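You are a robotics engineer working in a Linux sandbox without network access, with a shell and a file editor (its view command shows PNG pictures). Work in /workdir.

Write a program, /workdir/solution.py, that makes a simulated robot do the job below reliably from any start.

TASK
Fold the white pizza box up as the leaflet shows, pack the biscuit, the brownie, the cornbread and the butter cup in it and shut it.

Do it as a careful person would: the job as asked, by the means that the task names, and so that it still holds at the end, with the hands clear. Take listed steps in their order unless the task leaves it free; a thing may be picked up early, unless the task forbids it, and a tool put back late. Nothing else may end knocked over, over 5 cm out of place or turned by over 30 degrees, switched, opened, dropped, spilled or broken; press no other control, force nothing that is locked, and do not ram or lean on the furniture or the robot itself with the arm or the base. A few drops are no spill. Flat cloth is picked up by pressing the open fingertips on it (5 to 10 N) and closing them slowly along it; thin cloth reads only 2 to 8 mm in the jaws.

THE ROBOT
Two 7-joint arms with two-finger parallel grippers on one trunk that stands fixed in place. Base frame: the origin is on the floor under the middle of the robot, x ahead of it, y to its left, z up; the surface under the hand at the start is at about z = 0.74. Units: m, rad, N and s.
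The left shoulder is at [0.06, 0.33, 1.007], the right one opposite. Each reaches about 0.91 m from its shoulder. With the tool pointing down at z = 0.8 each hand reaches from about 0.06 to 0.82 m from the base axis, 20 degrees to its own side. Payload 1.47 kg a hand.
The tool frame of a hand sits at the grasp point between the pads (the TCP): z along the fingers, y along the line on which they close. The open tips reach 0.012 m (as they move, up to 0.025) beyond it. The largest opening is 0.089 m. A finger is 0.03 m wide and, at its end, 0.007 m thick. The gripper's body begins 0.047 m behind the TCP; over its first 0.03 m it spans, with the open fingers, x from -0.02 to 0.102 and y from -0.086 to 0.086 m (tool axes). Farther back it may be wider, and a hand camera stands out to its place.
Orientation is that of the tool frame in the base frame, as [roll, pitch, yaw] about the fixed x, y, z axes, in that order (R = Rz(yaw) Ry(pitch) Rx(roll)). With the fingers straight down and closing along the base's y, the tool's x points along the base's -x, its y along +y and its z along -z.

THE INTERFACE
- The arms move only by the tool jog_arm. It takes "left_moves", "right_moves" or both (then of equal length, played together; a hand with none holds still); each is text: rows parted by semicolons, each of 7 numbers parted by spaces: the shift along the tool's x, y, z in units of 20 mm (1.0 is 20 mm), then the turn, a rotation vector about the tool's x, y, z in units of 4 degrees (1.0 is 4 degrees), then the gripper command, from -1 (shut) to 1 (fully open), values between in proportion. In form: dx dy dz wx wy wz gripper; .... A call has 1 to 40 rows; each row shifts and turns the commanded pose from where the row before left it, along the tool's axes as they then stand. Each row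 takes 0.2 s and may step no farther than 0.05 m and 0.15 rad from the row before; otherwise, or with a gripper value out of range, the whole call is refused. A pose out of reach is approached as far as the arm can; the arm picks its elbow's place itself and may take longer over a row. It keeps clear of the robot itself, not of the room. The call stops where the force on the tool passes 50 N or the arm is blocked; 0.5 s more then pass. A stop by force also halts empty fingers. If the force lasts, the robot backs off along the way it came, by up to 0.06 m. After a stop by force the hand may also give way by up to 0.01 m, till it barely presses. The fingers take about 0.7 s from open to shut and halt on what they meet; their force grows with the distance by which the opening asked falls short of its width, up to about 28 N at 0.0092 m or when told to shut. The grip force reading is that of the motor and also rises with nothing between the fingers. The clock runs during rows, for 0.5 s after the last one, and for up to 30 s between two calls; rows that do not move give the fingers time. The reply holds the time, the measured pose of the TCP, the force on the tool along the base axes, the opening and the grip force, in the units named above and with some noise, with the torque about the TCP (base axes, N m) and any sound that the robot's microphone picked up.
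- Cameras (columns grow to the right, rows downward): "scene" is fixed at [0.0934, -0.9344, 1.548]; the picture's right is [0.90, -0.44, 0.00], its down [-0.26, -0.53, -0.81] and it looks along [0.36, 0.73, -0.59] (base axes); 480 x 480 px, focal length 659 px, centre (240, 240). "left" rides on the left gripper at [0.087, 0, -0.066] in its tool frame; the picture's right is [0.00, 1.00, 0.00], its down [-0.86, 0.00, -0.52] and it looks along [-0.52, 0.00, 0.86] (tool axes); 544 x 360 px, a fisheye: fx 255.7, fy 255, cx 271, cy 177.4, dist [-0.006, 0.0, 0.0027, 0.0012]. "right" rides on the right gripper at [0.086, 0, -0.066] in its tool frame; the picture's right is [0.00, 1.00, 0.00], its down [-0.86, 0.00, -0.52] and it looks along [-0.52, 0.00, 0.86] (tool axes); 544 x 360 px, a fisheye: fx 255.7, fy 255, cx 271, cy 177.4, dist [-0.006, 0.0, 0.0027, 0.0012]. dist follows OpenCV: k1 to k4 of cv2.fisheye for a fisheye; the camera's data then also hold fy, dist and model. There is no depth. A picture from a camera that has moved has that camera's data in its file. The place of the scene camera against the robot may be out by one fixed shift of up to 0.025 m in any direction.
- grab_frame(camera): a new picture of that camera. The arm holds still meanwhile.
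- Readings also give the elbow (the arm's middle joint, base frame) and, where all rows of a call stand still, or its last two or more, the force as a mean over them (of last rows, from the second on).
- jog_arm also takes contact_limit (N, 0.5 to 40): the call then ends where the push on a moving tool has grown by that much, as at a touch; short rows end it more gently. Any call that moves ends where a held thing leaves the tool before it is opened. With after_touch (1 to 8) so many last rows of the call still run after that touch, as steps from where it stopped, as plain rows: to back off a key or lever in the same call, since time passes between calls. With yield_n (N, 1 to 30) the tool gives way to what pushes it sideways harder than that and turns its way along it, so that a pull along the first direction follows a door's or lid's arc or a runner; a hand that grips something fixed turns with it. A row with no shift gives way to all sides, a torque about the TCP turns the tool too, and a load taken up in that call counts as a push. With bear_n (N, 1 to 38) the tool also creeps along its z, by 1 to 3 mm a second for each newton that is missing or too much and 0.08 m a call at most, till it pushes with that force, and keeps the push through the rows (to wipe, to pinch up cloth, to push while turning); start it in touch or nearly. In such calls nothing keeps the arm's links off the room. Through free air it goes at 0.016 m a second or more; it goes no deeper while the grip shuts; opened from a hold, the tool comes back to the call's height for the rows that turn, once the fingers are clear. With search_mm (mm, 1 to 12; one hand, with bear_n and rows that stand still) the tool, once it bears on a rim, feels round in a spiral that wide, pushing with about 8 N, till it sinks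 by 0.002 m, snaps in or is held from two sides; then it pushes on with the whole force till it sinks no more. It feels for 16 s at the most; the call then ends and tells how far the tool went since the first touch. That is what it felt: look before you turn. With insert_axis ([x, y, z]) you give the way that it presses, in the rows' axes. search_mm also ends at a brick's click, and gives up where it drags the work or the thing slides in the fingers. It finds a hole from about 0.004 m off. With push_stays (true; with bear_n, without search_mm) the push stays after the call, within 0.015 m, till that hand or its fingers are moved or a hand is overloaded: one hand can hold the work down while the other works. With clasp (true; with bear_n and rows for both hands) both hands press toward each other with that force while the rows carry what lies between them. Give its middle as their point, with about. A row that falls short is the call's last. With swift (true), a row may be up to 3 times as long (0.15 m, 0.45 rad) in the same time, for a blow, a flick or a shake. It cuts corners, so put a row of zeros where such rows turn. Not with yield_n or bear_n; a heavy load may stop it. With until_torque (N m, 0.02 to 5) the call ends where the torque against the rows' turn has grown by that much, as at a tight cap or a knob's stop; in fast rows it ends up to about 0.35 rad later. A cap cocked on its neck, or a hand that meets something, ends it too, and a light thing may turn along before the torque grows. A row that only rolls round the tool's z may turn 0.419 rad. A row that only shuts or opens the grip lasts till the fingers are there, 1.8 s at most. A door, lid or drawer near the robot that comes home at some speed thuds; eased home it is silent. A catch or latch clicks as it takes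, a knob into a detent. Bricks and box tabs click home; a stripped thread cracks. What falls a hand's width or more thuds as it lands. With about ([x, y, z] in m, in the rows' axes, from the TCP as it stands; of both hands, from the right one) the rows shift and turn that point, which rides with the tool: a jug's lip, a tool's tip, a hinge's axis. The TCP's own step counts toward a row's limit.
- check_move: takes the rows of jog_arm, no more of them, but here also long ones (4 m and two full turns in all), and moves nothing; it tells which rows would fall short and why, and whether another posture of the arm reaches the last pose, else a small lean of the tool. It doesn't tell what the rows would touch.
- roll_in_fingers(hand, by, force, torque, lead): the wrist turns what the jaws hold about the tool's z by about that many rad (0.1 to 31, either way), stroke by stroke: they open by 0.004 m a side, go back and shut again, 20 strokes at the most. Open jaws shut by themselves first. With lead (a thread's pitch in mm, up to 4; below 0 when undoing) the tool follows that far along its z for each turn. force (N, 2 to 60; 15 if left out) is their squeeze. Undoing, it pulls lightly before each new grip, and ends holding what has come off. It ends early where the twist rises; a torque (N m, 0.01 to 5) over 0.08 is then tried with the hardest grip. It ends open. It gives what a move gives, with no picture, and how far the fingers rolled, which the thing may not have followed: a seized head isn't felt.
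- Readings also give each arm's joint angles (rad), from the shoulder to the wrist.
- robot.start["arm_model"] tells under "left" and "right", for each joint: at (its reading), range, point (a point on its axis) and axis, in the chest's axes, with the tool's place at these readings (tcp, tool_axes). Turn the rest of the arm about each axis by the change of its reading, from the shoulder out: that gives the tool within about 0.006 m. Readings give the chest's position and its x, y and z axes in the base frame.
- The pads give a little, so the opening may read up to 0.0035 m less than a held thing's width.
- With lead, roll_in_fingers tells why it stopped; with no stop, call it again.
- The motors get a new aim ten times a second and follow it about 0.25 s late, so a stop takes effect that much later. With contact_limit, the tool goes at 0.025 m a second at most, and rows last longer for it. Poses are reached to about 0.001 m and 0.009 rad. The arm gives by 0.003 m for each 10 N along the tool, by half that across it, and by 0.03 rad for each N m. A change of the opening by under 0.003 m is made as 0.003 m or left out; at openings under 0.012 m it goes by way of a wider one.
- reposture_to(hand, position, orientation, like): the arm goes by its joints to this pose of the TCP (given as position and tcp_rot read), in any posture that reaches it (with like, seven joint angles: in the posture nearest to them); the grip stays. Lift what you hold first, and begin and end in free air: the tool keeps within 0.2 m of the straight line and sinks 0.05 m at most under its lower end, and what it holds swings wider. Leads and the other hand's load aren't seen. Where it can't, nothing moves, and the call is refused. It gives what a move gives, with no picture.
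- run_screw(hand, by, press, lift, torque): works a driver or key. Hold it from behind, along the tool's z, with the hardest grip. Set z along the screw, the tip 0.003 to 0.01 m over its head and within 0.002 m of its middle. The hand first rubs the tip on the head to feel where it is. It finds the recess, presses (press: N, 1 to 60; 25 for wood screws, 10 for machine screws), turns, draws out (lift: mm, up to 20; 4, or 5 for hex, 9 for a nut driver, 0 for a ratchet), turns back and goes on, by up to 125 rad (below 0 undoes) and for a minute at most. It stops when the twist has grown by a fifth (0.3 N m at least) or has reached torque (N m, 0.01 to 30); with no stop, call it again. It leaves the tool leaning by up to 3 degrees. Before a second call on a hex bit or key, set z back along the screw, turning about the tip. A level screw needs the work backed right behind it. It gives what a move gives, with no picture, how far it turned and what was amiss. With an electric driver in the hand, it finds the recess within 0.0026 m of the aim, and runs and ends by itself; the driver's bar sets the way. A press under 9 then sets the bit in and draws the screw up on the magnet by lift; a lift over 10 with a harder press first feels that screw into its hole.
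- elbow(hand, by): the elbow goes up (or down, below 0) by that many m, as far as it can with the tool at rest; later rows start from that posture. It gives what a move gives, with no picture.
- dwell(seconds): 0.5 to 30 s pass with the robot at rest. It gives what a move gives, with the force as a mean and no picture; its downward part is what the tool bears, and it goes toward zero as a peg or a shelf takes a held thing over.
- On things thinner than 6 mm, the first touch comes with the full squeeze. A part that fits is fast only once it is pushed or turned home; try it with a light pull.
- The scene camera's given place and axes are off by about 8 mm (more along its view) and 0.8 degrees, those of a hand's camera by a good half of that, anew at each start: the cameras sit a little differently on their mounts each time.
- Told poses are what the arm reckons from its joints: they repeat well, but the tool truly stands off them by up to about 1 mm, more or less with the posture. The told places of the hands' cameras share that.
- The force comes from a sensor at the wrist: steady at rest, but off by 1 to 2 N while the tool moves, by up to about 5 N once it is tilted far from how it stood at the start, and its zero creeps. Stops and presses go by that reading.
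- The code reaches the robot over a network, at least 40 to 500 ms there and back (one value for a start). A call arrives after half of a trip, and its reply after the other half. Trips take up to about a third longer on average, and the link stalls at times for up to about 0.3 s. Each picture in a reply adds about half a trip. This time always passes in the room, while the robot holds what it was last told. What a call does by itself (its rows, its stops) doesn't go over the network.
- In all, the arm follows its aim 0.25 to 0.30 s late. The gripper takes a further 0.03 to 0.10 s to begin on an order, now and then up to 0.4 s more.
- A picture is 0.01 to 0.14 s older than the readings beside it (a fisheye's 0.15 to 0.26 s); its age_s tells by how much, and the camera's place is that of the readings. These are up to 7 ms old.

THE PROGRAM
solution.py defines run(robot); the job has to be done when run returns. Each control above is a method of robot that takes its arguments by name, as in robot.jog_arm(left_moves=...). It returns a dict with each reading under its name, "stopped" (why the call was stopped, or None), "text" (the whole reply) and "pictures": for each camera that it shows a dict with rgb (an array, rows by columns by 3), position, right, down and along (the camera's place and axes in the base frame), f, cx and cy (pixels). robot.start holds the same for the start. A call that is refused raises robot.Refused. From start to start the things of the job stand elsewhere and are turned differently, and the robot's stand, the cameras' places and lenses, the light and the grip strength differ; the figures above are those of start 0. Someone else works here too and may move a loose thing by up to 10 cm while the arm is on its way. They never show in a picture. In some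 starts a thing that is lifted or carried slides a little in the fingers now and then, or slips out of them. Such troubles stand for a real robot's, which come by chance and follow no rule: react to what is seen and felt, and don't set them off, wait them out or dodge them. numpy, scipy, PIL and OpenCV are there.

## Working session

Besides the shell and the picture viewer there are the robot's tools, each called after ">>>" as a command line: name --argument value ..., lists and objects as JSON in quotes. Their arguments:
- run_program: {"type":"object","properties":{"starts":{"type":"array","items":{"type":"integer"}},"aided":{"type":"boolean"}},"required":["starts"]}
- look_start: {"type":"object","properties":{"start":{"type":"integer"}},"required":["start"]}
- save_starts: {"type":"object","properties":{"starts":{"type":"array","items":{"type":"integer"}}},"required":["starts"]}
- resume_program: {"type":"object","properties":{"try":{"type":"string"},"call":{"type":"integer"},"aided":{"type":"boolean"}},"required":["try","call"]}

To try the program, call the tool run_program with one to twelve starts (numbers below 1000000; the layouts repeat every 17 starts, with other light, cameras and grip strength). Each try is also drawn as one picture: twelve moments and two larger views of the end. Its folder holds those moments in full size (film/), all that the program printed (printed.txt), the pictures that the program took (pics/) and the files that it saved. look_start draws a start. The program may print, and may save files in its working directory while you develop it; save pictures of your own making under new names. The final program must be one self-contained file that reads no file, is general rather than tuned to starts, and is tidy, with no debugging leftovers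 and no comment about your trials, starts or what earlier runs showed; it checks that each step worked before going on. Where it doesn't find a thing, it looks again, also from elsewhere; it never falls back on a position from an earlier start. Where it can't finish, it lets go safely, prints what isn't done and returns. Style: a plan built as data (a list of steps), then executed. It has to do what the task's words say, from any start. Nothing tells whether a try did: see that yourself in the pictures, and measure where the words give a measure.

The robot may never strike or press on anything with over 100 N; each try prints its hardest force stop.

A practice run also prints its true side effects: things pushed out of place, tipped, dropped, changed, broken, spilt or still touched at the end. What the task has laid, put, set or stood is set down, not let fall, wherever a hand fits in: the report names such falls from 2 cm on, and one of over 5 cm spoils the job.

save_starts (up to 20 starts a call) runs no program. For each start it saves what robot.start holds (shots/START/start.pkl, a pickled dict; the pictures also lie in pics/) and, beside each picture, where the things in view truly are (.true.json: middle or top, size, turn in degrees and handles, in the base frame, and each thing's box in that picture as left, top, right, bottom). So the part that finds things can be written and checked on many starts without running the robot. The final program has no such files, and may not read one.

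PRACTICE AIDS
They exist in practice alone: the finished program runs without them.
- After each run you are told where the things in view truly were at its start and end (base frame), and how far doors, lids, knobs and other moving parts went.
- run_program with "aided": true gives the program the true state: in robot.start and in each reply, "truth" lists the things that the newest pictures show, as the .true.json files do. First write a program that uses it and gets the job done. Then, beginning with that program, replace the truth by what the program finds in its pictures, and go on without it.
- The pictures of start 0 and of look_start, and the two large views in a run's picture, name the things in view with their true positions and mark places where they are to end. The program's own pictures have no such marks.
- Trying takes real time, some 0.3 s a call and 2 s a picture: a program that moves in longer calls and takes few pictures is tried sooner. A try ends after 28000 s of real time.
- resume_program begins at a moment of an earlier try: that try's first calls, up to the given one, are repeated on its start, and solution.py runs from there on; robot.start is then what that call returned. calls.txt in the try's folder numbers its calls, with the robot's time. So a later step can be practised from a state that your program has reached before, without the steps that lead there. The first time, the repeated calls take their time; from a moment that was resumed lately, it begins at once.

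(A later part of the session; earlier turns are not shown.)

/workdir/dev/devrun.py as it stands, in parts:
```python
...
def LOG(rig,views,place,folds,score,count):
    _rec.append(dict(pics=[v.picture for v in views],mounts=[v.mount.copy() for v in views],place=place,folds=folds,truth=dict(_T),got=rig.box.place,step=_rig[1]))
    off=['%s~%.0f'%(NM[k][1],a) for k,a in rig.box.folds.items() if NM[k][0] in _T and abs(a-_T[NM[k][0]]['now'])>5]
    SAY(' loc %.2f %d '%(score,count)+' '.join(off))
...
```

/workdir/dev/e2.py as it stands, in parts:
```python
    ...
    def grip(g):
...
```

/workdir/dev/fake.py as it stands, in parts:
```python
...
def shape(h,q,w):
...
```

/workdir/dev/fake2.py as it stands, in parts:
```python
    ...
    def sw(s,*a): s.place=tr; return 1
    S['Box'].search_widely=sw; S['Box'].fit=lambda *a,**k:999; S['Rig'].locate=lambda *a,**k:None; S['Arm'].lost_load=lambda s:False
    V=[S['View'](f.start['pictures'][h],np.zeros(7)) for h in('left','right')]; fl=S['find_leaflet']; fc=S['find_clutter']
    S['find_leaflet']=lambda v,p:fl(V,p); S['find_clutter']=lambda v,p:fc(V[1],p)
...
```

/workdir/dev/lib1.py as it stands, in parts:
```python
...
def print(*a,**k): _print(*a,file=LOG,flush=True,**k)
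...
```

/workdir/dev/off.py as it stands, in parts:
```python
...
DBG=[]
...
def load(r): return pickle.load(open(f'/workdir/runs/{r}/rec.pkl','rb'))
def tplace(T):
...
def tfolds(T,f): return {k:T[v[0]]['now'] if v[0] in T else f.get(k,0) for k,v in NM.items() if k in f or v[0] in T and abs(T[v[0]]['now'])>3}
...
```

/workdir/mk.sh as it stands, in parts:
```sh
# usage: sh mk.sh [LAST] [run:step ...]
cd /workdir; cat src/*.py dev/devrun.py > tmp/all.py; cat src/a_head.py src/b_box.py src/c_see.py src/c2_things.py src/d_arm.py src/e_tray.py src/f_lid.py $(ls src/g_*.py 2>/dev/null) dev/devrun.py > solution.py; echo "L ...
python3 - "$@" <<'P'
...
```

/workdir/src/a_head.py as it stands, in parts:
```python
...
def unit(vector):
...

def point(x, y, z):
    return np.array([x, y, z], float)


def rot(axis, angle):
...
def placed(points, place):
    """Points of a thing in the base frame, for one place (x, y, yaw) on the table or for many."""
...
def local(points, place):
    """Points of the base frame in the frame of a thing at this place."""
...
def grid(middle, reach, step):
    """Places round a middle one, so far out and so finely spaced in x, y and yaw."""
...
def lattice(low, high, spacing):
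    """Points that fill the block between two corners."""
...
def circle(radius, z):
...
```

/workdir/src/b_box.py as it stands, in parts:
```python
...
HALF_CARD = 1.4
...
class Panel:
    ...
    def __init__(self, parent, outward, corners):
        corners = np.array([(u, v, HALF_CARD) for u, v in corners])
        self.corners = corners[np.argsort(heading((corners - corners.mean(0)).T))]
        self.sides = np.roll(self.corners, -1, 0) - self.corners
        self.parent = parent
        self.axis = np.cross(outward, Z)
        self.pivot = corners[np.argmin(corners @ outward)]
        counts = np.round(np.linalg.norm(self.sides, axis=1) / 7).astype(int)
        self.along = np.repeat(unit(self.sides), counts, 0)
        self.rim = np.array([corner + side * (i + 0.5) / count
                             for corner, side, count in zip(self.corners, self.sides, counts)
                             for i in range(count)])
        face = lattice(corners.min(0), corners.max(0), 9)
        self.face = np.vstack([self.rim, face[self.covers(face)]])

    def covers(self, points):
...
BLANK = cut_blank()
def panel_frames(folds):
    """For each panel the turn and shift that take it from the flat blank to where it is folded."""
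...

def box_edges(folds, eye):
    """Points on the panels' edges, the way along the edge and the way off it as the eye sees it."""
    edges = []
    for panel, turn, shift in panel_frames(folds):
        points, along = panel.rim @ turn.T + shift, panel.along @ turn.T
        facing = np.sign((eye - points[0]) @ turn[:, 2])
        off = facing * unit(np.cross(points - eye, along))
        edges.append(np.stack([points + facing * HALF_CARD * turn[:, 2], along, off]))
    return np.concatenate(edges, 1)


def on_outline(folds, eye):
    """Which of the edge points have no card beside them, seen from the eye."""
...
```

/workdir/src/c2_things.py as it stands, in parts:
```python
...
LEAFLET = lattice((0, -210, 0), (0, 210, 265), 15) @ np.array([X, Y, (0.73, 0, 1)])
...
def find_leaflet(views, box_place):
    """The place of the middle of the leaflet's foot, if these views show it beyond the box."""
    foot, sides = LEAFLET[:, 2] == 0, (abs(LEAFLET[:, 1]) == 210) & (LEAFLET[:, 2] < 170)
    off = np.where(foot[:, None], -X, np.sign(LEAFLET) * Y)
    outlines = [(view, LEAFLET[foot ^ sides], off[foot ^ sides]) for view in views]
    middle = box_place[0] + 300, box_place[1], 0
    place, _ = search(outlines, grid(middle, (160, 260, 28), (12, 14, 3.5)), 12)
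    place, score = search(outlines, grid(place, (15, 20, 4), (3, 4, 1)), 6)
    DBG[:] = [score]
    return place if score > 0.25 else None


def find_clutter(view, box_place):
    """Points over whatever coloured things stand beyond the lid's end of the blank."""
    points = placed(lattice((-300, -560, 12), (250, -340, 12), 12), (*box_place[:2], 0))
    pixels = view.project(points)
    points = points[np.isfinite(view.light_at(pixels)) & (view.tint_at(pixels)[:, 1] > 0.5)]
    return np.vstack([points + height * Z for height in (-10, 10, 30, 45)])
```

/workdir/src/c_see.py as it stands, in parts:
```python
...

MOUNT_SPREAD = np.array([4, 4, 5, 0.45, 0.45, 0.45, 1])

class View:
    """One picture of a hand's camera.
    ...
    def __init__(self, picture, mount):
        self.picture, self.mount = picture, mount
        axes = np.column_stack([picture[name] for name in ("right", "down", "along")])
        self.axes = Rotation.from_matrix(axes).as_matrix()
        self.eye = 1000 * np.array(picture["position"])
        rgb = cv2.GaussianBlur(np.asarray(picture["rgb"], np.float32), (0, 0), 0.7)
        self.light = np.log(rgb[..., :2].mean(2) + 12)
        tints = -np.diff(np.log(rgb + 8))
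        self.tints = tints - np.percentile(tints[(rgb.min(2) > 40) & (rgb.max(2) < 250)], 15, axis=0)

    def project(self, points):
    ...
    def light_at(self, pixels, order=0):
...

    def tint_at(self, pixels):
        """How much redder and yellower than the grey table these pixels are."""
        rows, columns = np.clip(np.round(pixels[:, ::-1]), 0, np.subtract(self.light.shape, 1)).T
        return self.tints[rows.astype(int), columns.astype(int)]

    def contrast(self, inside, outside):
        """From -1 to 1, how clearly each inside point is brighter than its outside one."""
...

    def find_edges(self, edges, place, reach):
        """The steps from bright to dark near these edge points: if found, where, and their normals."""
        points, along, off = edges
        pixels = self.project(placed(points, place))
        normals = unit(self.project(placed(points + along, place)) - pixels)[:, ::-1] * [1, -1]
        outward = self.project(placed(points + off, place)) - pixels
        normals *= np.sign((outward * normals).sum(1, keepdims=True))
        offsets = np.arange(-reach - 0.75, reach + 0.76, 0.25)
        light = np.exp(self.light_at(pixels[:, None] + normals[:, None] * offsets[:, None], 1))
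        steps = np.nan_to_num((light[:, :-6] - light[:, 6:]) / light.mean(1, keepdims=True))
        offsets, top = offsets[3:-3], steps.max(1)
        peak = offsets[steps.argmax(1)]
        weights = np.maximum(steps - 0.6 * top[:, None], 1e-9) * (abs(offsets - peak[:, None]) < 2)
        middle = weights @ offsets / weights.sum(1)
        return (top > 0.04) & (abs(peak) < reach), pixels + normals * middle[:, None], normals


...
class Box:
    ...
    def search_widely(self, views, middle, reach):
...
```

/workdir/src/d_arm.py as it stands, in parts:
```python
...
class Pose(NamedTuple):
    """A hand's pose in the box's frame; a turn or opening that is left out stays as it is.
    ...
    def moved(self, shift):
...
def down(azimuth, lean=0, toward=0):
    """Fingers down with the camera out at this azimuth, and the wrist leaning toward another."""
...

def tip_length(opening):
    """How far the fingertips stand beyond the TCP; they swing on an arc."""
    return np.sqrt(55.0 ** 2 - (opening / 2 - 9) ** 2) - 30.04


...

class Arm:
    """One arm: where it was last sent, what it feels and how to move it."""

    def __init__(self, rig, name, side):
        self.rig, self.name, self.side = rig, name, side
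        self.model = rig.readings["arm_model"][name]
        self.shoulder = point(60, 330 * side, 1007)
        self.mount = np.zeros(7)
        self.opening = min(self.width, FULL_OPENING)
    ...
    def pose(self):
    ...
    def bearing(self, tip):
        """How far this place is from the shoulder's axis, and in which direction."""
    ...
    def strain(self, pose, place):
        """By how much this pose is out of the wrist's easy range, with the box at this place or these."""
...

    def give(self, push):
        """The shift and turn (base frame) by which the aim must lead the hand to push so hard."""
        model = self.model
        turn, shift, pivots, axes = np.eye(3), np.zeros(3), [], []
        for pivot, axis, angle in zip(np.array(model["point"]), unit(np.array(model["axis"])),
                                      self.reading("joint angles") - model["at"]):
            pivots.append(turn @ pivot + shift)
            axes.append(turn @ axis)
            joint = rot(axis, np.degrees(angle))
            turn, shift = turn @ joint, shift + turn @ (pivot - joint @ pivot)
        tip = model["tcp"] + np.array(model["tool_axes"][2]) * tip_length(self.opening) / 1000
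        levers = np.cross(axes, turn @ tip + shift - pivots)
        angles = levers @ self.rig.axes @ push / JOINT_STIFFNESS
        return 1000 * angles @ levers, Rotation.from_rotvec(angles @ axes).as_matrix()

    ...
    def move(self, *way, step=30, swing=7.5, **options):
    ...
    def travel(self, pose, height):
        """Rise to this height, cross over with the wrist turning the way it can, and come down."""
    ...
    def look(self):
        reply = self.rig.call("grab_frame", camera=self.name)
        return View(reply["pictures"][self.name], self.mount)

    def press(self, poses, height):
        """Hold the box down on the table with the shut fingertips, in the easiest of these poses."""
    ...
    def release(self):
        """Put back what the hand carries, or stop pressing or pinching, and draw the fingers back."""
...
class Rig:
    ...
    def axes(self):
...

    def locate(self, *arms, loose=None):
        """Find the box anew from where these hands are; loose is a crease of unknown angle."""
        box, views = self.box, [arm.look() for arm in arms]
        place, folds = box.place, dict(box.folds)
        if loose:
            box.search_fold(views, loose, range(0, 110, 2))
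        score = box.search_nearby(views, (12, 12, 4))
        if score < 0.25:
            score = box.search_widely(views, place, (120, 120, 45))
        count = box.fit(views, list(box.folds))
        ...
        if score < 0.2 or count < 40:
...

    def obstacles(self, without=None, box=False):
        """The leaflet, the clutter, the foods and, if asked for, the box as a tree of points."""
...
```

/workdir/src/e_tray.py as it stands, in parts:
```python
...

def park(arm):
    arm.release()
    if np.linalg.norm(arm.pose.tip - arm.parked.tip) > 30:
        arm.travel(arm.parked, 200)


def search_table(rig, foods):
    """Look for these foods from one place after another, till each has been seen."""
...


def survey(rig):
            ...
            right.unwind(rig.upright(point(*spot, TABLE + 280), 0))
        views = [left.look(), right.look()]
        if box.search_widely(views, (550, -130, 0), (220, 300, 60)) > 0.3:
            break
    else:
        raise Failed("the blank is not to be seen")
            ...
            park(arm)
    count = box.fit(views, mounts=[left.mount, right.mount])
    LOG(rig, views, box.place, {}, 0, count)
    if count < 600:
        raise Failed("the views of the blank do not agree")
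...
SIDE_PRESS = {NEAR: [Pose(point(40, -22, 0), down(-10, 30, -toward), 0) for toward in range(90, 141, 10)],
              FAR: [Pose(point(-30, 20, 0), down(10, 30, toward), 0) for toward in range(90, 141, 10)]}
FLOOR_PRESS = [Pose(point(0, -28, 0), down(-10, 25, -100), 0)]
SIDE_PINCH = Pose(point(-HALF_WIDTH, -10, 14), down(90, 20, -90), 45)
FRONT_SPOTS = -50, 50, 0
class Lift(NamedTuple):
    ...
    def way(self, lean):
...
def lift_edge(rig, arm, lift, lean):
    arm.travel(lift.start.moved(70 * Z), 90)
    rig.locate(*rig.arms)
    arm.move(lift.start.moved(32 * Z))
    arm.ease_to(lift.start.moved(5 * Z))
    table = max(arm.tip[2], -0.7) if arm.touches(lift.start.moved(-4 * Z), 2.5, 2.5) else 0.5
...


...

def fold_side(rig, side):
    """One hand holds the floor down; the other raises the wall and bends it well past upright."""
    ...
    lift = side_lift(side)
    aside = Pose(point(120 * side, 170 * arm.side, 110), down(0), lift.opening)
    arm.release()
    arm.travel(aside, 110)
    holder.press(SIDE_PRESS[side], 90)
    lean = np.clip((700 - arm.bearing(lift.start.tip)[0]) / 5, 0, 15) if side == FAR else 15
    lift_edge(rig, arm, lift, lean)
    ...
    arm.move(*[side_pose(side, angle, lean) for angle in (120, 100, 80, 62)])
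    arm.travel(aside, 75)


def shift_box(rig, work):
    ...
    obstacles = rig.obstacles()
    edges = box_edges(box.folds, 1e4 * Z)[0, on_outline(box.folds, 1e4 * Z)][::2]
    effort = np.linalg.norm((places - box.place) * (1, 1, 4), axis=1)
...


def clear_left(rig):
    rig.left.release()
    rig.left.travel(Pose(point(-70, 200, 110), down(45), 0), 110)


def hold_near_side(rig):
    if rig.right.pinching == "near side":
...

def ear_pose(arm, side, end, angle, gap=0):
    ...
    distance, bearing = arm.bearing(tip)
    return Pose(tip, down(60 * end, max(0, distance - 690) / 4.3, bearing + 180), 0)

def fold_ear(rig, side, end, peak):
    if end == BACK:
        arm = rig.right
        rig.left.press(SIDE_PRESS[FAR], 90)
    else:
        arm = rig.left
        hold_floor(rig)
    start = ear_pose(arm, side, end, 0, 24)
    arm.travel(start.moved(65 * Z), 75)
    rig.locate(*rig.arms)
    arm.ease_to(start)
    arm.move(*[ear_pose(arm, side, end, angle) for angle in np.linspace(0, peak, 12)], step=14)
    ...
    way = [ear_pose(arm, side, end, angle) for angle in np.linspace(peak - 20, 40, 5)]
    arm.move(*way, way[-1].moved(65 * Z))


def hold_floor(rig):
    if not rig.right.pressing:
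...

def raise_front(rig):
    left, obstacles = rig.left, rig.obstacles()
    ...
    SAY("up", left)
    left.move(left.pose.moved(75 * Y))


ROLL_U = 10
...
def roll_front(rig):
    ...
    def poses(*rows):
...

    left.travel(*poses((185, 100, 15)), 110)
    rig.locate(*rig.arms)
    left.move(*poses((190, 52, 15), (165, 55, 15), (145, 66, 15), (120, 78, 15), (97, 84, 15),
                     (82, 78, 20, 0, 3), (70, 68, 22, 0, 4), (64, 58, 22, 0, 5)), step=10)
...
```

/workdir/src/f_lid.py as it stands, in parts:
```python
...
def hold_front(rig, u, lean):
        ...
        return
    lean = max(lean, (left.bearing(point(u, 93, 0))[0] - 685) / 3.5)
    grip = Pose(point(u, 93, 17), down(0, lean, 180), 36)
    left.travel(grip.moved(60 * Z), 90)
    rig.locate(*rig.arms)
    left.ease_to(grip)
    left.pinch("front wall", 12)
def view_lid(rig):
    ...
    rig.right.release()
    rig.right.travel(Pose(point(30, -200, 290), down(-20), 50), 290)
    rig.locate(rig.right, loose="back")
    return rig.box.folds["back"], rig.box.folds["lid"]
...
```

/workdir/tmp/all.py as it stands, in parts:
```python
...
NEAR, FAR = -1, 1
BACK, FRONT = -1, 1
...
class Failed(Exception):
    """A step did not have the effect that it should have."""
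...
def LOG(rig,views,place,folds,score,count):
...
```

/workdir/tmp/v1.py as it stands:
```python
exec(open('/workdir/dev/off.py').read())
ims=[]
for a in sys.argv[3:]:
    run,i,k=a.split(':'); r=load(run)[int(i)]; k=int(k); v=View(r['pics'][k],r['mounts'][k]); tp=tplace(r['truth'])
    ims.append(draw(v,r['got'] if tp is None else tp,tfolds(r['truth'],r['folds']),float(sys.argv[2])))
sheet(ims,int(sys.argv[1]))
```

View /workdir/tmp/a.png

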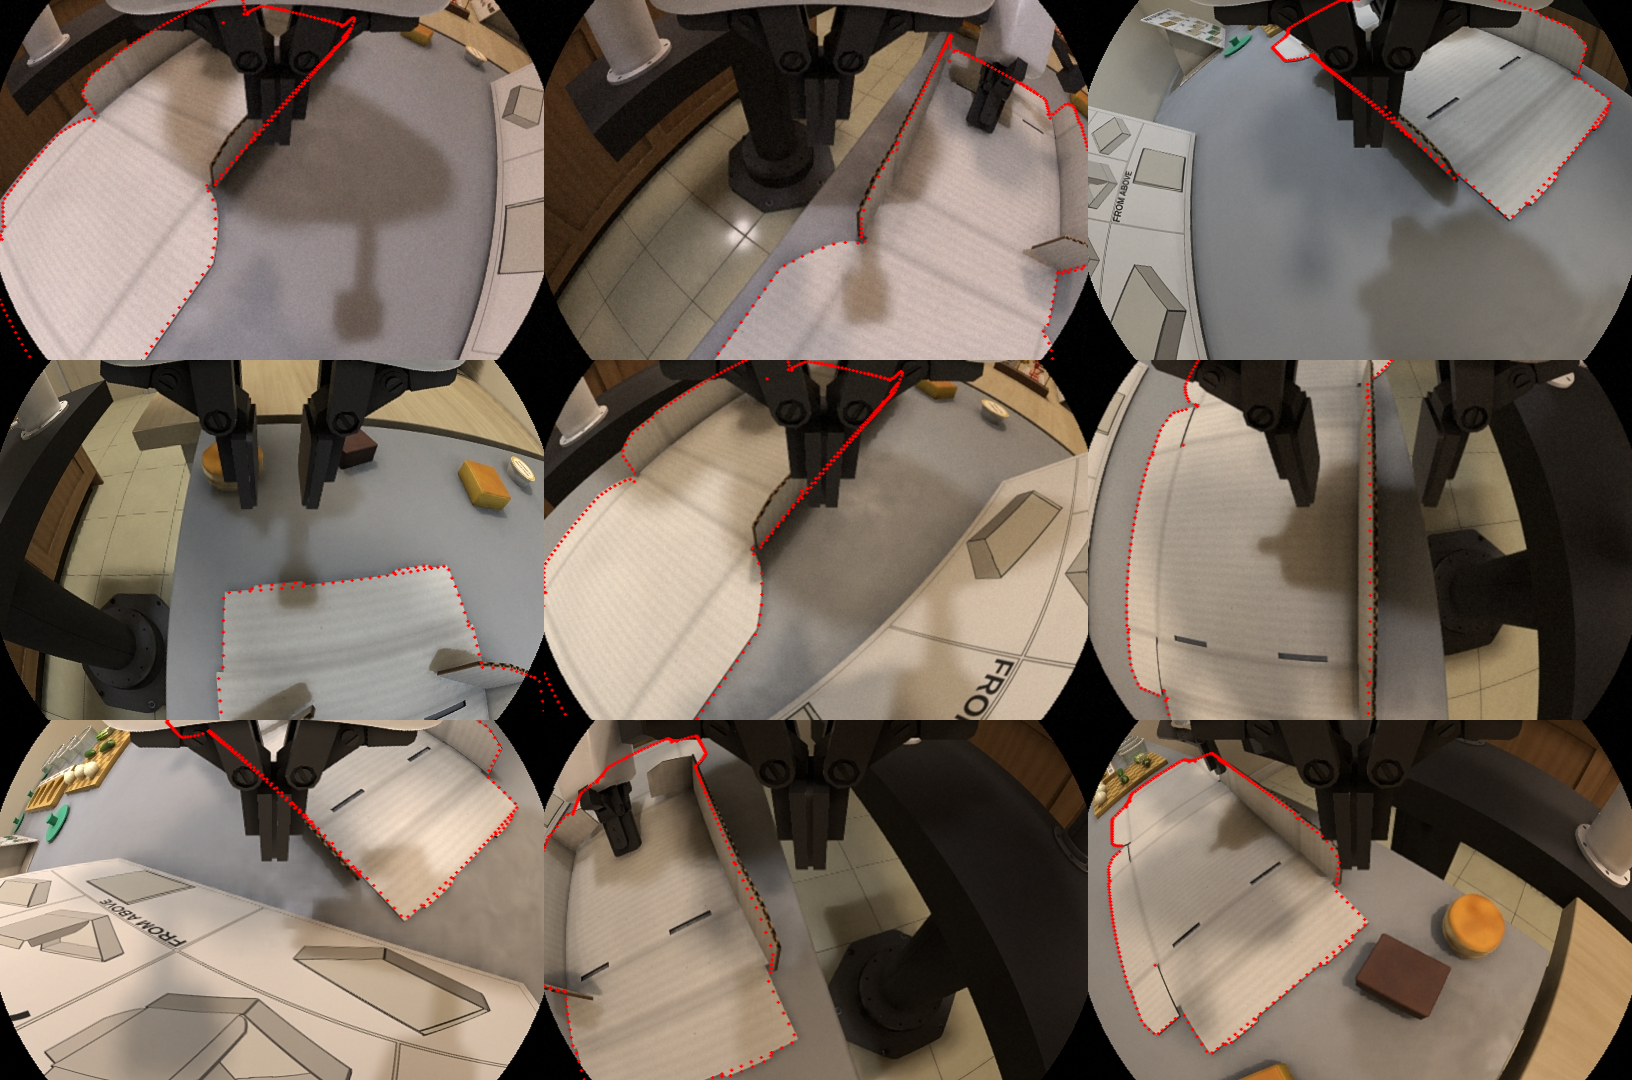

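```bash
cd /workdir && python3 - <<'P'
p='src/b_box.py'; s=open(p).read()
a=s.index('def box_edges')
s=s[:a]+'''def box_rims(folds):
    """Points on the rims of both faces of every panel, and the ways along, out of and off each."""
    rims = []
    for panel, turn, shift in panel_frames(folds):
        for normal in Z, -Z:
            parts = panel.rim + HALF_CARD * normal, panel.along, panel.outward, normal
            rims.append(np.stack(np.broadcast_arrays(*parts)) @ turn.T)
            rims[-1][0] += shift
    return np.concatenate(rims, 1)


def name_creases():
    """For each rim point the crease that it lies on, or None where the card is cut."""
    creases = []
    for name, panel in BLANK.items():
        found = [None] * len(panel.rim)
        for other_name, other in BLANK.items():
            for i in np.flatnonzero(other.covers(panel.rim + panel.outward)):
                found[i] = name if other_name == panel.parent else other_name
        creases += 2 * found
    return creases


RIM_CREASES = name_creases()


def behind_card(points, eye, folds):
    hidden = np.zeros(len(points), bool)
    for panel, turn, shift in panel_frames(folds):
        start, rays = (eye - shift) @ turn, (points - eye) @ turn
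        share = (HALF_CARD - start[2]) / rays[:, 2]
        hidden |= (share > 0) & (share < 1) & panel.covers(start + rays * share[:, None])
    return hidden


# --------------------------------------------------------------------------------------- the hands

def tip_length(opening):
    """How far the fingertips stand beyond the TCP; they swing on an arc."""
    return np.sqrt(55.0 ** 2 - (opening / 2 - 9) ** 2) - 30.04


def hand_blocks(opening):
    """Corners of the body, camera, wrist, fingers and knuckles, from the fingertips in tool axes."""
    half, knuckle = opening / 2, 49 + 0.42 * opening
    blocks = [((-32, -52, -71), (32, 52, -170)), ((70, -20, -73), (102, 20, -110)),
              ((-62, -20, -105), (85, 20, -150)), ((-48, -48, -175), (48, 48, -300))]
    for side in -1, 1:
        blocks += [((-15, side * half, 0), (15, side * (half + 7), -10)),
                   ((-15, side * half, -10), (15, side * (half + 13), -55)),
                   ((-15, side * half, -58), (15, side * knuckle, -80))]
    return np.array(blocks, float)


def hand_points(opening):
    return np.vstack([lattice(low, high, max(abs(high - low).min() / 2, 13))
                      for low, high in hand_blocks(opening)])


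def behind_hand(points, eye, tip, turn, opening):
    start, rays = (eye - tip) @ turn, (points - eye) @ turn
    shares = (hand_blocks(opening) - start) / rays[:, None, None]
    enter, leave = shares.min(2).max(2), shares.max(2).min(2)
    return ((0 < enter) & (enter < np.minimum(leave, 1))).any(1)
'''
s=s.replace('''        self.rim = np.array''','''        self.outward = np.cross(self.along, Z)
        self.rim = np.array''')
open(p,'w').write(s)

p='src/d_arm.py'; s=open(p).read()
a=s.index('def tip_length'); b=s.index('class Arm'); s=s[:a]+s[b:]
s=s.replace('''        return View(reply["pictures"][self.name], self.mount)''','''        hands = [(position + turn[:, 2] * tip_length(arm.width), turn, arm.width)
                 for arm in self.rig.arms for position, turn in [arm.measured]]
        return View(reply["pictures"][self.name], self.mount, hands)''')
open(p,'w').write(s)

p='src/c_see.py'; s=open(p).read()
s=s.replace("[4, 4, 5, 0.45","[4, 4, 7, 0.45").replace('''mount):
        self.picture, self.mount = picture, mount''','''mount, hands):
        self.picture, self.mount, self.hands = picture, mount, hands''')
s=s.replace('''    def tint_at(''','''    def shows(self, points):
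        """Which of these points lie in the picture and behind neither hand."""
        pixels = self.project(points)
        radius = np.linalg.norm(pixels - [self.picture["cx"], self.picture["cy"]], axis=1)
        hidden = np.any([behind_hand(points, self.eye, *hand) for hand in self.hands], 0)
        return np.isfinite(self.light_at(pixels)) & (radius < 0.49 * self.light.shape[1]) & ~hidden

    def tint_at(''')
a=s.index('    def find_edges')
s=s[:a]+'''    def find_steps(self, points, along, off, reach):
        """The steps from bright to dark near these edge points: if found, where, and their normals."""
        pixels = self.project(points)
        normals = unit(self.project(points + along) - pixels)[:, ::-1] * [1, -1]
        normals *= np.sign(((self.project(points + off) - pixels) * normals).sum(1, keepdims=True))
        offsets = np.arange(-reach - 0.75, reach + 0.76, 0.25)
        light = np.exp(self.light_at(pixels[:, None] + normals[:, None] * offsets[:, None], 1))
        steps = np.nan_to_num((light[:, :-6] - light[:, 6:]) / light.mean(1, keepdims=True))
        offsets, top = offsets[3:-3], steps.max(1)
        peak = offsets[steps.argmax(1)]
        weights = np.maximum(steps - 0.6 * top[:, None], 1e-9) * (abs(offsets - peak[:, None]) < 2)
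        middle = weights @ offsets / weights.sum(1)
        return (top > 0.05) & (abs(peak) < reach), pixels + normals * middle[:, None], normals


def search(edges, places):
    """The place at which the edges (view, bright points, dark points) show best, and their sum."""
    scores = np.concatenate([
        sum(view.contrast(placed(bright, some), placed(dark, some)).sum(1) for view, bright, dark in edges)
        for some in np.array_split(places, len(places) // 4000 + 1)])
    return places[scores.argmax()], scores.max()


class Box:
    """What is known of the box: its place on the table and the angle of each crease."""

    def __init__(self):
        self.place = np.zeros(3)
        self.folds = {}

    def edges_in(self, view):
        """The rim points at which the view should step from bright to dark, and the way to dark.

        Faces that look up are brighter than what surrounds them, and cut edges are dark stripes.
        """
        points, along, outward, normal = box_rims(self.folds)
        eye = local(view.eye, self.place)
        across = unit(np.cross(eye - points, along))
        scale = view.picture["f"] / np.linalg.norm(eye - points, axis=1)
        cut = np.array([name is None for name in RIM_CREASES])
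        bent = np.array([self.folds.get(name, 0) > 60 for name in RIM_CREASES])
        bright = (normal[:, 2] > 0.7) & (dot(normal, unit(eye - points)) > 0.3) & (cut | bent)
        stripe = (cut & (points[:, 2] > 5) & (dot(outward, eye - points) > 0)
                  & (2 * HALF_CARD * abs(dot(normal, across)) * scale > 1.2))
        toward_dark = np.where(bright[:, None], outward, -normal)
        probes = points + 0.5 * normal + np.where(bright[:, None], -3, 1) * outward
        chosen = np.flatnonzero((bright | stripe) & ~behind_card(probes, eye, self.folds)
                                & view.shows(placed(points, self.place)))
        return chosen, (across * np.sign(dot(across, toward_dark))[:, None])[chosen]

    def search_flat(self, views, middle, reach):
        """Search widely for the outline of the panels that still lie on the table."""
        points, _, outward, normal = box_rims(self.folds)
        lying = (normal[:, 2] > 0.99) & (points[:, 2] < 8)
        lying &= ~behind_card(points + 12 * outward - 5 * Z, 1e4 * Z, self.folds)
        points, outward = points[lying][::3], outward[lying][::3]
        for step, gap in ((12, 12, 3), 11), ((4, 4, 1), 5):
            edges = [(view, points - gap * outward, points + gap * outward) for view in views]
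            middle, reach = search(edges, grid(middle, reach, step))[0], (20, 20, 5)
        self.place = middle

    def search(self, views, reach, gap=2):
        """Search round the present place for all edges, and tell how well they show."""
        points = box_rims(self.folds)[0]
        edges = [(view, points[chosen] - gap * off, points[chosen] + gap * off)
                 for view in views for chosen, off in [self.edges_in(view)]]
        self.place, score = search(edges, grid(self.place, reach, (2, 2, 0.8)))
        return score

    def search_fold(self, views, name, angles):
        def score(angle):
            self.folds[name] = angle
            return self.search(views, (0, 0, 0), 3)

        self.folds[name] = max(angles, key=score)

    def fit(self, views, mounts=()):
        """Fit the place, the folds and these camera mounts to the edges in the views.

        Returns how many edge points agree with the pictures, and how many should be seen.
        """
        creases = list(self.folds)
        guess = np.concatenate([self.place, list(self.folds.values()), *mounts])
        spread = np.concatenate([[4, 4, 2], [3] * len(creases), *[MOUNT_SPREAD for _ in mounts]])

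        def misses(change, matches):
            values = guess + change * spread
            self.place = values[:3]
            self.folds.update(zip(creases, values[3:]))
            for mount, part in zip(mounts, values[3 + len(creases):].reshape(-1, 7)):
                mount[:] = part
            points = placed(box_rims(self.folds)[0], self.place)
            return np.concatenate([0.5 * change, *[
                dot(view.project(points[chosen]) - pixels, normals) + view.mount[6]
                for view, chosen, pixels, normals in matches]])

        change = np.zeros(len(guess))
        for reach in 7, 4, 2:
            points, along = box_rims(self.folds)[:2]
            matches, expected, turn = [], 0, rot(Z, self.place[2]).T
            for view in views:
                chosen, off = self.edges_in(view)
                found, pixels, normals = view.find_steps(
                    placed(points[chosen], self.place), along[chosen] @ turn, off @ turn, reach)
                matches.append((view, chosen[found], pixels[found], normals[found]))
                expected += len(chosen)
            change = least_squares(misses, change, args=(matches,), loss="cauchy",
                                   f_scale=reach / 4, ftol=1e-4).x
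            left = misses(change, matches)[len(change):]
        return int((abs(left) < 1.2).sum()), expected


'''
open(p,'w').write(s)
p='src/a_head.py'; s=open(p).read()
s=s.replace('''def point(x''','''def dot(vectors, others):
    return (vectors * others).sum(-1)


def point(x''')
open(p,'w').write(s)
p='src/c2_things.py'; s=open(p).read()
a=s.index("    off = np.where(foot"); b=s.index("def find_clutter")
s=s[:a]+'''    points, off = LEAFLET[foot ^ sides], np.where(foot[:, None], -X, np.sign(LEAFLET) * Y)[foot ^ sides]
    place, reach = (box_place[0] + 300, box_place[1], 0), (160, 260, 28)
    for step, gap in ((12, 14, 3.5), 12), ((3, 4, 1), 6):
        edges = [(view, points - gap * off, points + gap * off) for view in views]
        (place, score), reach = search(edges, grid(place, reach, step)), (15, 20, 4)
    DBG[:] = [score / len(points)]
    return place if score > 0.6 * len(points) else None


'''+s[b:]
open(p,'w').write(s)
P
cat >> dev/off.py <<'P'
def guess_hand(p):
    A=np.column_stack([p[n] for n in('right','down','along')]); C=Rotation.from_matrix(np.array([[0,1,0],[-.857,0,-.515],[-.515,0,.857]]).T).as_matrix(); R=A@C.T
    return (1000*np.array(p['position'])+R@[-86.5,0,66+24.5],R,0)
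def views_of(r,M=None):
    H=r.get('hands'); two=len(r['pics'])==2
    return [View(p,m,H[k] if H else [guess_hand(q) for q in(r['pics'] if two else [p])]) for k,(p,m) in enumerate(zip(r['pics'],M or r['mounts']))]
def draw(view,place,folds,sc=2,col=(0,0,255),im=None):
    if im is None: im=cv2.resize(np.asarray(view.picture['rgb'],np.uint8)[...,::-1],None,fx=sc,fy=sc,interpolation=cv2.INTER_CUBIC)
    B=Box(); B.place,B.folds=place,folds; p=box_rims(folds)[0,B.edges_in(view)[0]]
    for q in view.project(placed(p,place)): cv2.circle(im,tuple(int(x) for x in((q+.5)*sc-.5)*16),10,col,-1,cv2.LINE_AA,4)
    return im
P
sed -i "s/v=View(r\['pics'\]\[k\],r\['mounts'\]\[k\])/v=views_of(r)[k]/" tmp/v1.py
sed -i "s/_rec.append(dict(/_rec.append(dict(hands=[v.hands for v in views],/" dev/devrun.py
cat > tmp/v4.py <<'P'
exec(open('/workdir/dev/off.py').read())
for run in('050_start1','050_start4','050_start11','050_start12'):
    R=load(run); r=R[0]; M=[np.zeros(7),np.zeros(7)]; who=[0,1,1,1,1,1,1,0,0,0,0]
    V=views_of(r,[M[k] for k in who]); B=Box(); tp=tplace(r['truth']); B.search_flat(V[:2],(550,-130,0),(220,300,60)); n0=B.fit(V[:2],M); t0=time.time(); n=B.fit(V,M); print(run,n0,n,B.place-tp,*M,find_leaflet(V,B.place),'%.1f %.1f'%(DBG[0],time.time()-t0))
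    for r in R[1:]:
        V=views_of(r,M); V={1:V[:1],2:V,3:V[1:],4:V[1:],5:V[1:]}.get(r['step'],V[:1]); tp=tplace(r['truth']); tf=tfolds(r['truth'],r['folds']); out=[]
        for d in((3,-3,1),(-3,3,-1)):
            B.place=tp+d; B.folds={k:a+d[0] for k,a in tf.items()}; t0=time.time(); B.search(V,(8,8,2.5)); n=B.fit(V); out+=[n,B.place-tp,np.array([B.folds[k]-tf[k] for k in tf]).round()]
        print(' ',r['step'],*out,'%.1f'%(time.time()-t0))
P
python3 tmp/v4.py
```

```text
050_start1 (561, 573) (2192, 2261) [ 0.  -0.1 -0.2] [ 3.1 -2.1  7.5 -0.   0.2 -0.4 -0.1] [-2.4  5.1  5.4 -0.1 -0.5  0.2 -0. ] [ 798.  -262.1   -6. ] 2.7 2.1
050_start4 (542, 594) (2091, 2247) [ 0.1 -0.  -0.1] [ 4.4 -0.2  2.7 -0.1 -0.3  0.3 -0. ] [ 0.8 -0.9 -3.8 -0.5 -0.  -0.  -0.1] [ 920.1 -186.    -1.5] 2.8 2.2
  1 (105, 115) [-0.2 -0.3 -0.1] [] (105, 115) [-0.2 -0.3 -0.1] [] 0.1
  2 (410, 479) [1.1 0.8 0.1] [-1.] (410, 479) [1.1 0.8 0.1] [-1.] 0.2
  3 (197, 224) [1.3 0.1 0.2] [3.] (197, 224) [1.3 0.1 0.2] [-3.] 0.1
  4 (81, 109) [ 2.9  1.5 -0.5] [3. 1.] (82, 109) [ 2.7  1.4 -0.4] [-3.  1.] 0.1
  5 (174, 213) [-0.7  0.2  0.2] [-0.  0. -3.] (174, 213) [-0.7  0.2  0.2] [-0. -0. -3.] 0.2
  6 (99, 114) [ 0.8  0.4 -0. ] [ 3. -1.  3.  3.] (99, 114) [ 0.8  0.4 -0. ] [-3. -1. -3. -3.] 0.2
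  7 (113, 185) [-0.1  1.   0. ] [-0. -2.  1.  3.  3.] (102, 183) [0.1 1.  0.1] [-1. -3. -2. -3. -3.] 0.2
  8 (69, 80) [-0.   0.5 -0.1] [ 1.  0. -0. -0.  3.  3.] (65, 77) [-0.1  0.5 -0.1] [-9. -0. -0. -0. -3. -3.] 0.2
050_start11 (495, 524) (2098, 2211) [0.9 0.5 0.3] [ 1.3 -2.8 -3.4  0.4  0.1  0.5 -0.1] [-0.1  3.9 -1.8 -0.1 -0.3 -0.  -0. ] [ 754.9 -105.5   -3.5] 3.9 2.3
  1 (112, 119) [-0.2  0.8  0.3] [] (112, 119) [-0.2  0.8  0.3] [] 0.3
  3 (201, 220) [ 0.7  1.1 -0.3] [3.] (201, 220) [ 0.7  1.1 -0.3] [-3.] 0.1
  4 (87, 106) [ 4.   0.4 -0.8] [3. 0.] (87, 106) [ 4.   0.4 -0.8] [-3.  0.] 0.1
  5 (149, 212) [-0.6  1.9  0. ] [ 1. -0. -2.] (151, 213) [-0.6  2.   0. ] [ 1. -0. -2.] 0.2
  6 (66, 79) [ 1.1  0.6 -0.1] [ 3. -1.  3.  3.] (65, 79) [ 1.   0.6 -0.1] [-3. -1. -3. -3.] 0.2
050_start12 (551, 558) (2153, 2254) [-0.6 -0.2 -0.2] [-1.8  2.3  9.7  0.  -0.2 -0.5 -0. ] [0.6 4.  7.1 0.3 0.4 0.2 0. ] [ 669.4 -239.2   -5. ] 4.1 2.0
  1 (95, 112) [-0.8 -0.6 -0.1] [] (95, 112) [-0.8 -0.6 -0.1] [] 0.1
  2 (376, 453) [-1.5  0.5  0. ] [-0.] (376, 453) [-1.5  0.5  0. ] [-0.] 0.2
  3 (201, 219) [-1.4 -0.5 -0.4] [3.] (201, 219) [-1.4 -0.5 -0.4] [-3.] 0.1
  4 (91, 105) [ 0.3  2.4 -0.6] [ 3. -0.] (92, 105) [ 0.2  2.3 -0.6] [-3. -1.] 0.1
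  5 (123, 202) [-3.5 -1.2  0.1] [2. 3. 4.] (125, 202) [-1.3 -1.4 -0.4] [-0. -0. -3.] 0.1
  6 (89, 123) [0.1 0.2 0.2] [ 3. -1.  3.  3.] (91, 123) [0.1 0.2 0.2] [-3. -1. -3. -3.] 0.2
  7 (108, 176) [-3.5 -0.8  0.2] [3. 2. 3. 3. 3.] (106, 172) [-3.1 -0.7  0.2] [ 2. -3. -0. -3. -3.] 0.3
  8 (58, 65) [-0.5  0.  -0.1] [ 3. -0.  3.  0.  3.  3.] (59, 75) [-0.6 -0.  -0.1] [-3. -0. -5.  0. -3. -3.] 0.2
```

```bash
cd /workdir && python3 - <<'P'
p='src/c_see.py'; s=open(p).read()
s=s.replace("def search(self, views, reach, gap=2):","def search(self, views, reach, gap):").replace("grid(self.place, reach, (2, 2, 0.8))","grid(self.place, reach, (gap, gap, gap / 2))")
open(p,'w').write(s)
p='src/d_arm.py'; s=open(p).read()
a=s.index("    def locate("); b=s.index("    def obstacles")
s=s[:a]+'''    def locate(self, *arms, loose=()):
        """Find the box anew from where these hands are; the loose creases may be at any angle."""
        box, views = self.box, [arm.look() for arm in arms]
        place, folds = box.place, box.folds
        for reach in (0, 0, 0), (28, 28, 10), (108, 108, 30):
            box.place, box.folds = place, dict(folds)
            box.search(views, reach, 4)
            box.search(views, (8, 8, 3), 2)
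            for name in loose:
                box.search_fold(views, name, range(0, 110, 2))
            count, expected = box.fit(views)
            LOG(self, views, place, folds, count / (expected + 1), count)
            if count > max(0.5 * expected, 50):
                return
        box.place, box.folds = place, folds
        raise Failed("the box is not to be seen")

'''+s[b:]
open(p,'w').write(s)

p='src/e_tray.py'; s=open(p).read()
s=s.replace('''        if box.search_widely(views, (550, -130, 0), (220, 300, 60)) > 0.3:
            break
''','''        box.search_flat(views, (550, -130, 0), (220, 300, 60))
        count, expected = box.fit(views, mounts)
        if count > max(0.6 * expected, 150):
            break
''').replace('''        views = [left.look(), right.look()]
''','''        mounts = left.mount, right.mount = np.zeros((2, 7))
        views = [left.look(), right.look()]
''')
s=s.replace('''    count = box.fit(views, mounts=[left.mount, right.mount])
    LOG(rig, views, box.place, {}, 0, count)
    if count < 600:''','''    count, expected = box.fit(views, mounts)
    LOG(rig, views, box.place, {}, count / expected, count)
    if count < 0.6 * expected:''')
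s=s.replace('''def search_table''','''def look_over(rig, arm, *loose):
    """Take this hand off the box and up to where it sees all of it."""
    arm.release()
    arm.travel(OVERVIEW[arm.name], 100)
    rig.locate(arm, loose=loose)


def check_fold(rig, arm, name, least):
    look_over(rig, arm, name)
    if rig.box.folds[name] < least:
        raise Failed(f"the crease is bent by only {rig.box.folds[name]:.0f} degrees")


def search_table''').replace('''

def park(arm)''','''OVERVIEW = {"left": Pose(point(-50, 160, 160), down(60), 0), "right": Pose(point(10, -190, 160), down(-60), 0)}


def park(arm)''')
s=s.replace('''    arm.travel(lift.start.moved(70 * Z), 90)
    rig.locate(*rig.arms)
    arm.move(lift.start.moved(32 * Z))
''','''    arm.travel(lift.start.moved(32 * Z), 90)
''')
s=s.replace('''    aside = Pose(point(120 * side, 170 * arm.side, 110), down(0), lift.opening)
    arm.release()
    arm.travel(aside, 110)
    holder.press(SIDE_PRESS[side], 90)
''','''    hold_down(rig, holder, SIDE_PRESS[side])
''').replace("    arm.travel(aside, 75)\n",'    check_fold(rig, arm, ("side", side), 62)\n')
s=s.replace('''def fold_side(''','''def hold_down(rig, holder, poses):
    """One hand presses on the floor; the other looks where the box lies before and after."""
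    other = rig.left if holder is rig.right else rig.right
    if holder.pressing is not poses:
        look_over(rig, other)
        holder.press(poses, 90)
        rig.locate(other)


def fold_side(''')
a=s.index("def clear_left"); b=s.index("def hold_near_side"); s=s[:a]+s[b:]
s=s.replace('''    clear_left(rig)
    rig.right.travel(SIDE_PINCH.moved(point(-7, 0, 60)), 80)
    rig.locate(*rig.arms)
''','''    look_over(rig, rig.left)
    rig.right.travel(SIDE_PINCH.moved(point(-7, 0, 50)), 80)
''')
s=s.replace('''    if end == BACK:
        arm = rig.right
        rig.left.press(SIDE_PRESS[FAR], 90)
    else:
        arm = rig.left
        hold_floor(rig)
''','''    arm, holder = rig.arms[::end]
    hold_down(rig, holder, FLOOR_PRESS if end == FRONT else SIDE_PRESS[FAR])
''').replace('''    arm.travel(start.moved(65 * Z), 75)
    rig.locate(*rig.arms)
''','''    arm.travel(start.moved(50 * Z), 75)
''').replace('''    arm.move(*way, way[-1].moved(65 * Z))
''','''    arm.move(*way)
    check_fold(rig, arm, ("ear", side, end), 0.42 * peak)
''')
a=s.index("def hold_floor"); b=s.index("def raise_front"); s=s[:a]+s[b:]
s=s.replace("    hold_floor(rig)\n","    hold_down(rig, rig.right, FLOOR_PRESS)\n")
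s=s.replace("    left.move(left.pose.moved(75 * Y))\n","    left.move(left.pose.moved(75 * Y))\n    check_fold(rig, left, \"front\", 33)\n")
s=s.replace('''    left.travel(*poses((185, 100, 15)), 110)
    rig.locate(*rig.arms)
''','''    rig.locate(left)
    left.travel(*poses((190, 100, 15)), 110)
''')
open(p,'w').write(s)
p='src/f_lid.py'; s=open(p).read()
s=s.replace("    clear_left(rig)\n","    look_over(rig, left)\n").replace('loose="back"','loose=["back"]')
s=s.replace('''    lean = max(lean, (left.bearing''','''    look_over(rig, left)
    lean = max(lean, (left.bearing''').replace('''    left.travel(grip.moved(60 * Z), 90)
    rig.locate(*rig.arms)
''','''    left.travel(grip.moved(45 * Z), 90)
''')
open(p,'w').write(s)
p='dev/fake2.py'; s=open(p).read()
s=s.replace("S['Box'].search_widely=sw; S['Box'].fit=lambda *a,**k:999","S['Box'].search_flat=sw; S['Box'].fit=lambda *a,**k:(999,999)").replace("np.zeros(7))","np.zeros(7),[])")
open(p,'w').write(s)
P
sh mk.sh 11; python3 dev/fake2.py "range(0,17)" | tail -n +17
```

```text
16 | EXC NameError("name 'box_edges' is not defined") [('shift_box', 1023)]
time 112
survey:868  ikerr 907(#2) q7 177(#2)
fold_side:1006  ikerr 16(#2) wrist 643(#2)
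fold_side:1008  ikerr 16(#2) wrist 649(#2)
fold_side:1014  ikerr 18(#2) wrist 642(#2)
```

```bash
cd /workdir && python3 - <<'P'
p='src/e_tray.py'; s=open(p).read()
s=s.replace("box_edges(box.folds, 1e4 * Z)[0, on_outline(box.folds, 1e4 * Z)][::2]","box_rims(box.folds)[0, RIM_IS_CUT][::3]")
s=s.replace("arm.travel(OVERVIEW[arm.name], 100)","arm.travel(arm.within_reach(OVERVIEW[arm.name]), 100)")
open(p,'w').write(s)
p='src/b_box.py'; s=open(p).read()
s=s.replace("RIM_CREASES = name_creases()\n","RIM_CREASES = name_creases()\nRIM_IS_CUT = np.array([name is None for name in RIM_CREASES])\n"); open(p,'w').write(s)
p='src/c_see.py'; s=open(p).read()
s=s.replace("        cut = np.array([name is None for name in RIM_CREASES])\n","").replace("(cut | bent)","(RIM_IS_CUT | bent)").replace("(cut & (points","(RIM_IS_CUT & (points"); open(p,'w').write(s)
p='src/d_arm.py'; s=open(p).read()
s=s.replace('''    def give(self''','''    def within_reach(self, pose):
        """This pose, drawn toward the shoulder as far as the arm needs it."""
        inward = -rot(Z, self.bearing(pose.tip)[1]) @ X
        return min((pose.moved(way * inward) for way in range(0, 160, 10)),
                   key=lambda nearer: self.strain(nearer, self.rig.box.place))

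    def give(self''')
open(p,'w').write(s)
p='src/f_lid.py'; s=open(p).read()
s=s.replace("rig.right.travel(Pose(point(30, -200, 290), down(-20), 50), 290)","rig.right.travel(rig.right.within_reach(Pose(point(30, -200, 290), down(-20), 0)), 290)"); open(p,'w').write(s)
P
sh mk.sh 11; python3 dev/fake2.py "range(0,17)" | tail -n +17
```

```text
16 [-30. -20. 0.] cost 3 was 60 |
time 374
survey:874  ikerr 907(#2) q7 177(#2)
fold_side:1012 {'L.body/R.cam', 'L.bbox/R.arm7', 'L.body/R.body'} clear 0(#8)
fold_side:1014  wrist 637(#4)
shift_box:1048 {'L.fing/R.cam'} clear 3(#8)
fold_ear:1079  wrist 640(#2)
fold_ear:1080  wrist 634(#2)
roll_front:1141 {'L.bbox/R.cam'} clear 0(#2)
roll_front:1143 {'L.bbox/R.cam'} clear 4(#2)
roll_front:1144 {'L.body/R.cam'} clear 5(#2)
roll_front:1149 {'L.body/R.cam'} clear 5(#2)
seat_tabs:1161 {'L.body/R.cam'} clear 7(#2)
seat_tabs:1164 {'L.body/R.cam'} clear 5(#2)
```

```bash
cd /workdir && sed -i 's/point(-50, 160, 160), down(60)/point(-50, 205, 160), down(65)/; s/point(10, -190, 160), down(-60)/point(10, -225, 160), down(-65)/; s/point(-HALF_WIDTH, -10, 14)/point(-HALF_WIDTH, -35, 14)/' src/e_tray.py; sh mk.sh 11; python3 dev/fake2.py "range(0,17)" | tail -n +18
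```

```text
time 377
survey:874  ikerr 907(#2) q7 177(#2)
fold_side:1014  wrist 637(#4)
fold_ear:1079  wrist 640(#2)
fold_ear:1080  wrist 634(#2)
roll_front:1141 {'L.body/R.cam'} clear 6(#2)
```

```bash
cd /workdir && sed -i 's|max(0, distance - 690) / 4.3|max(0, distance - 680) / 4.2|' src/e_tray.py; sh mk.sh 11
```

```text
(no output)
```

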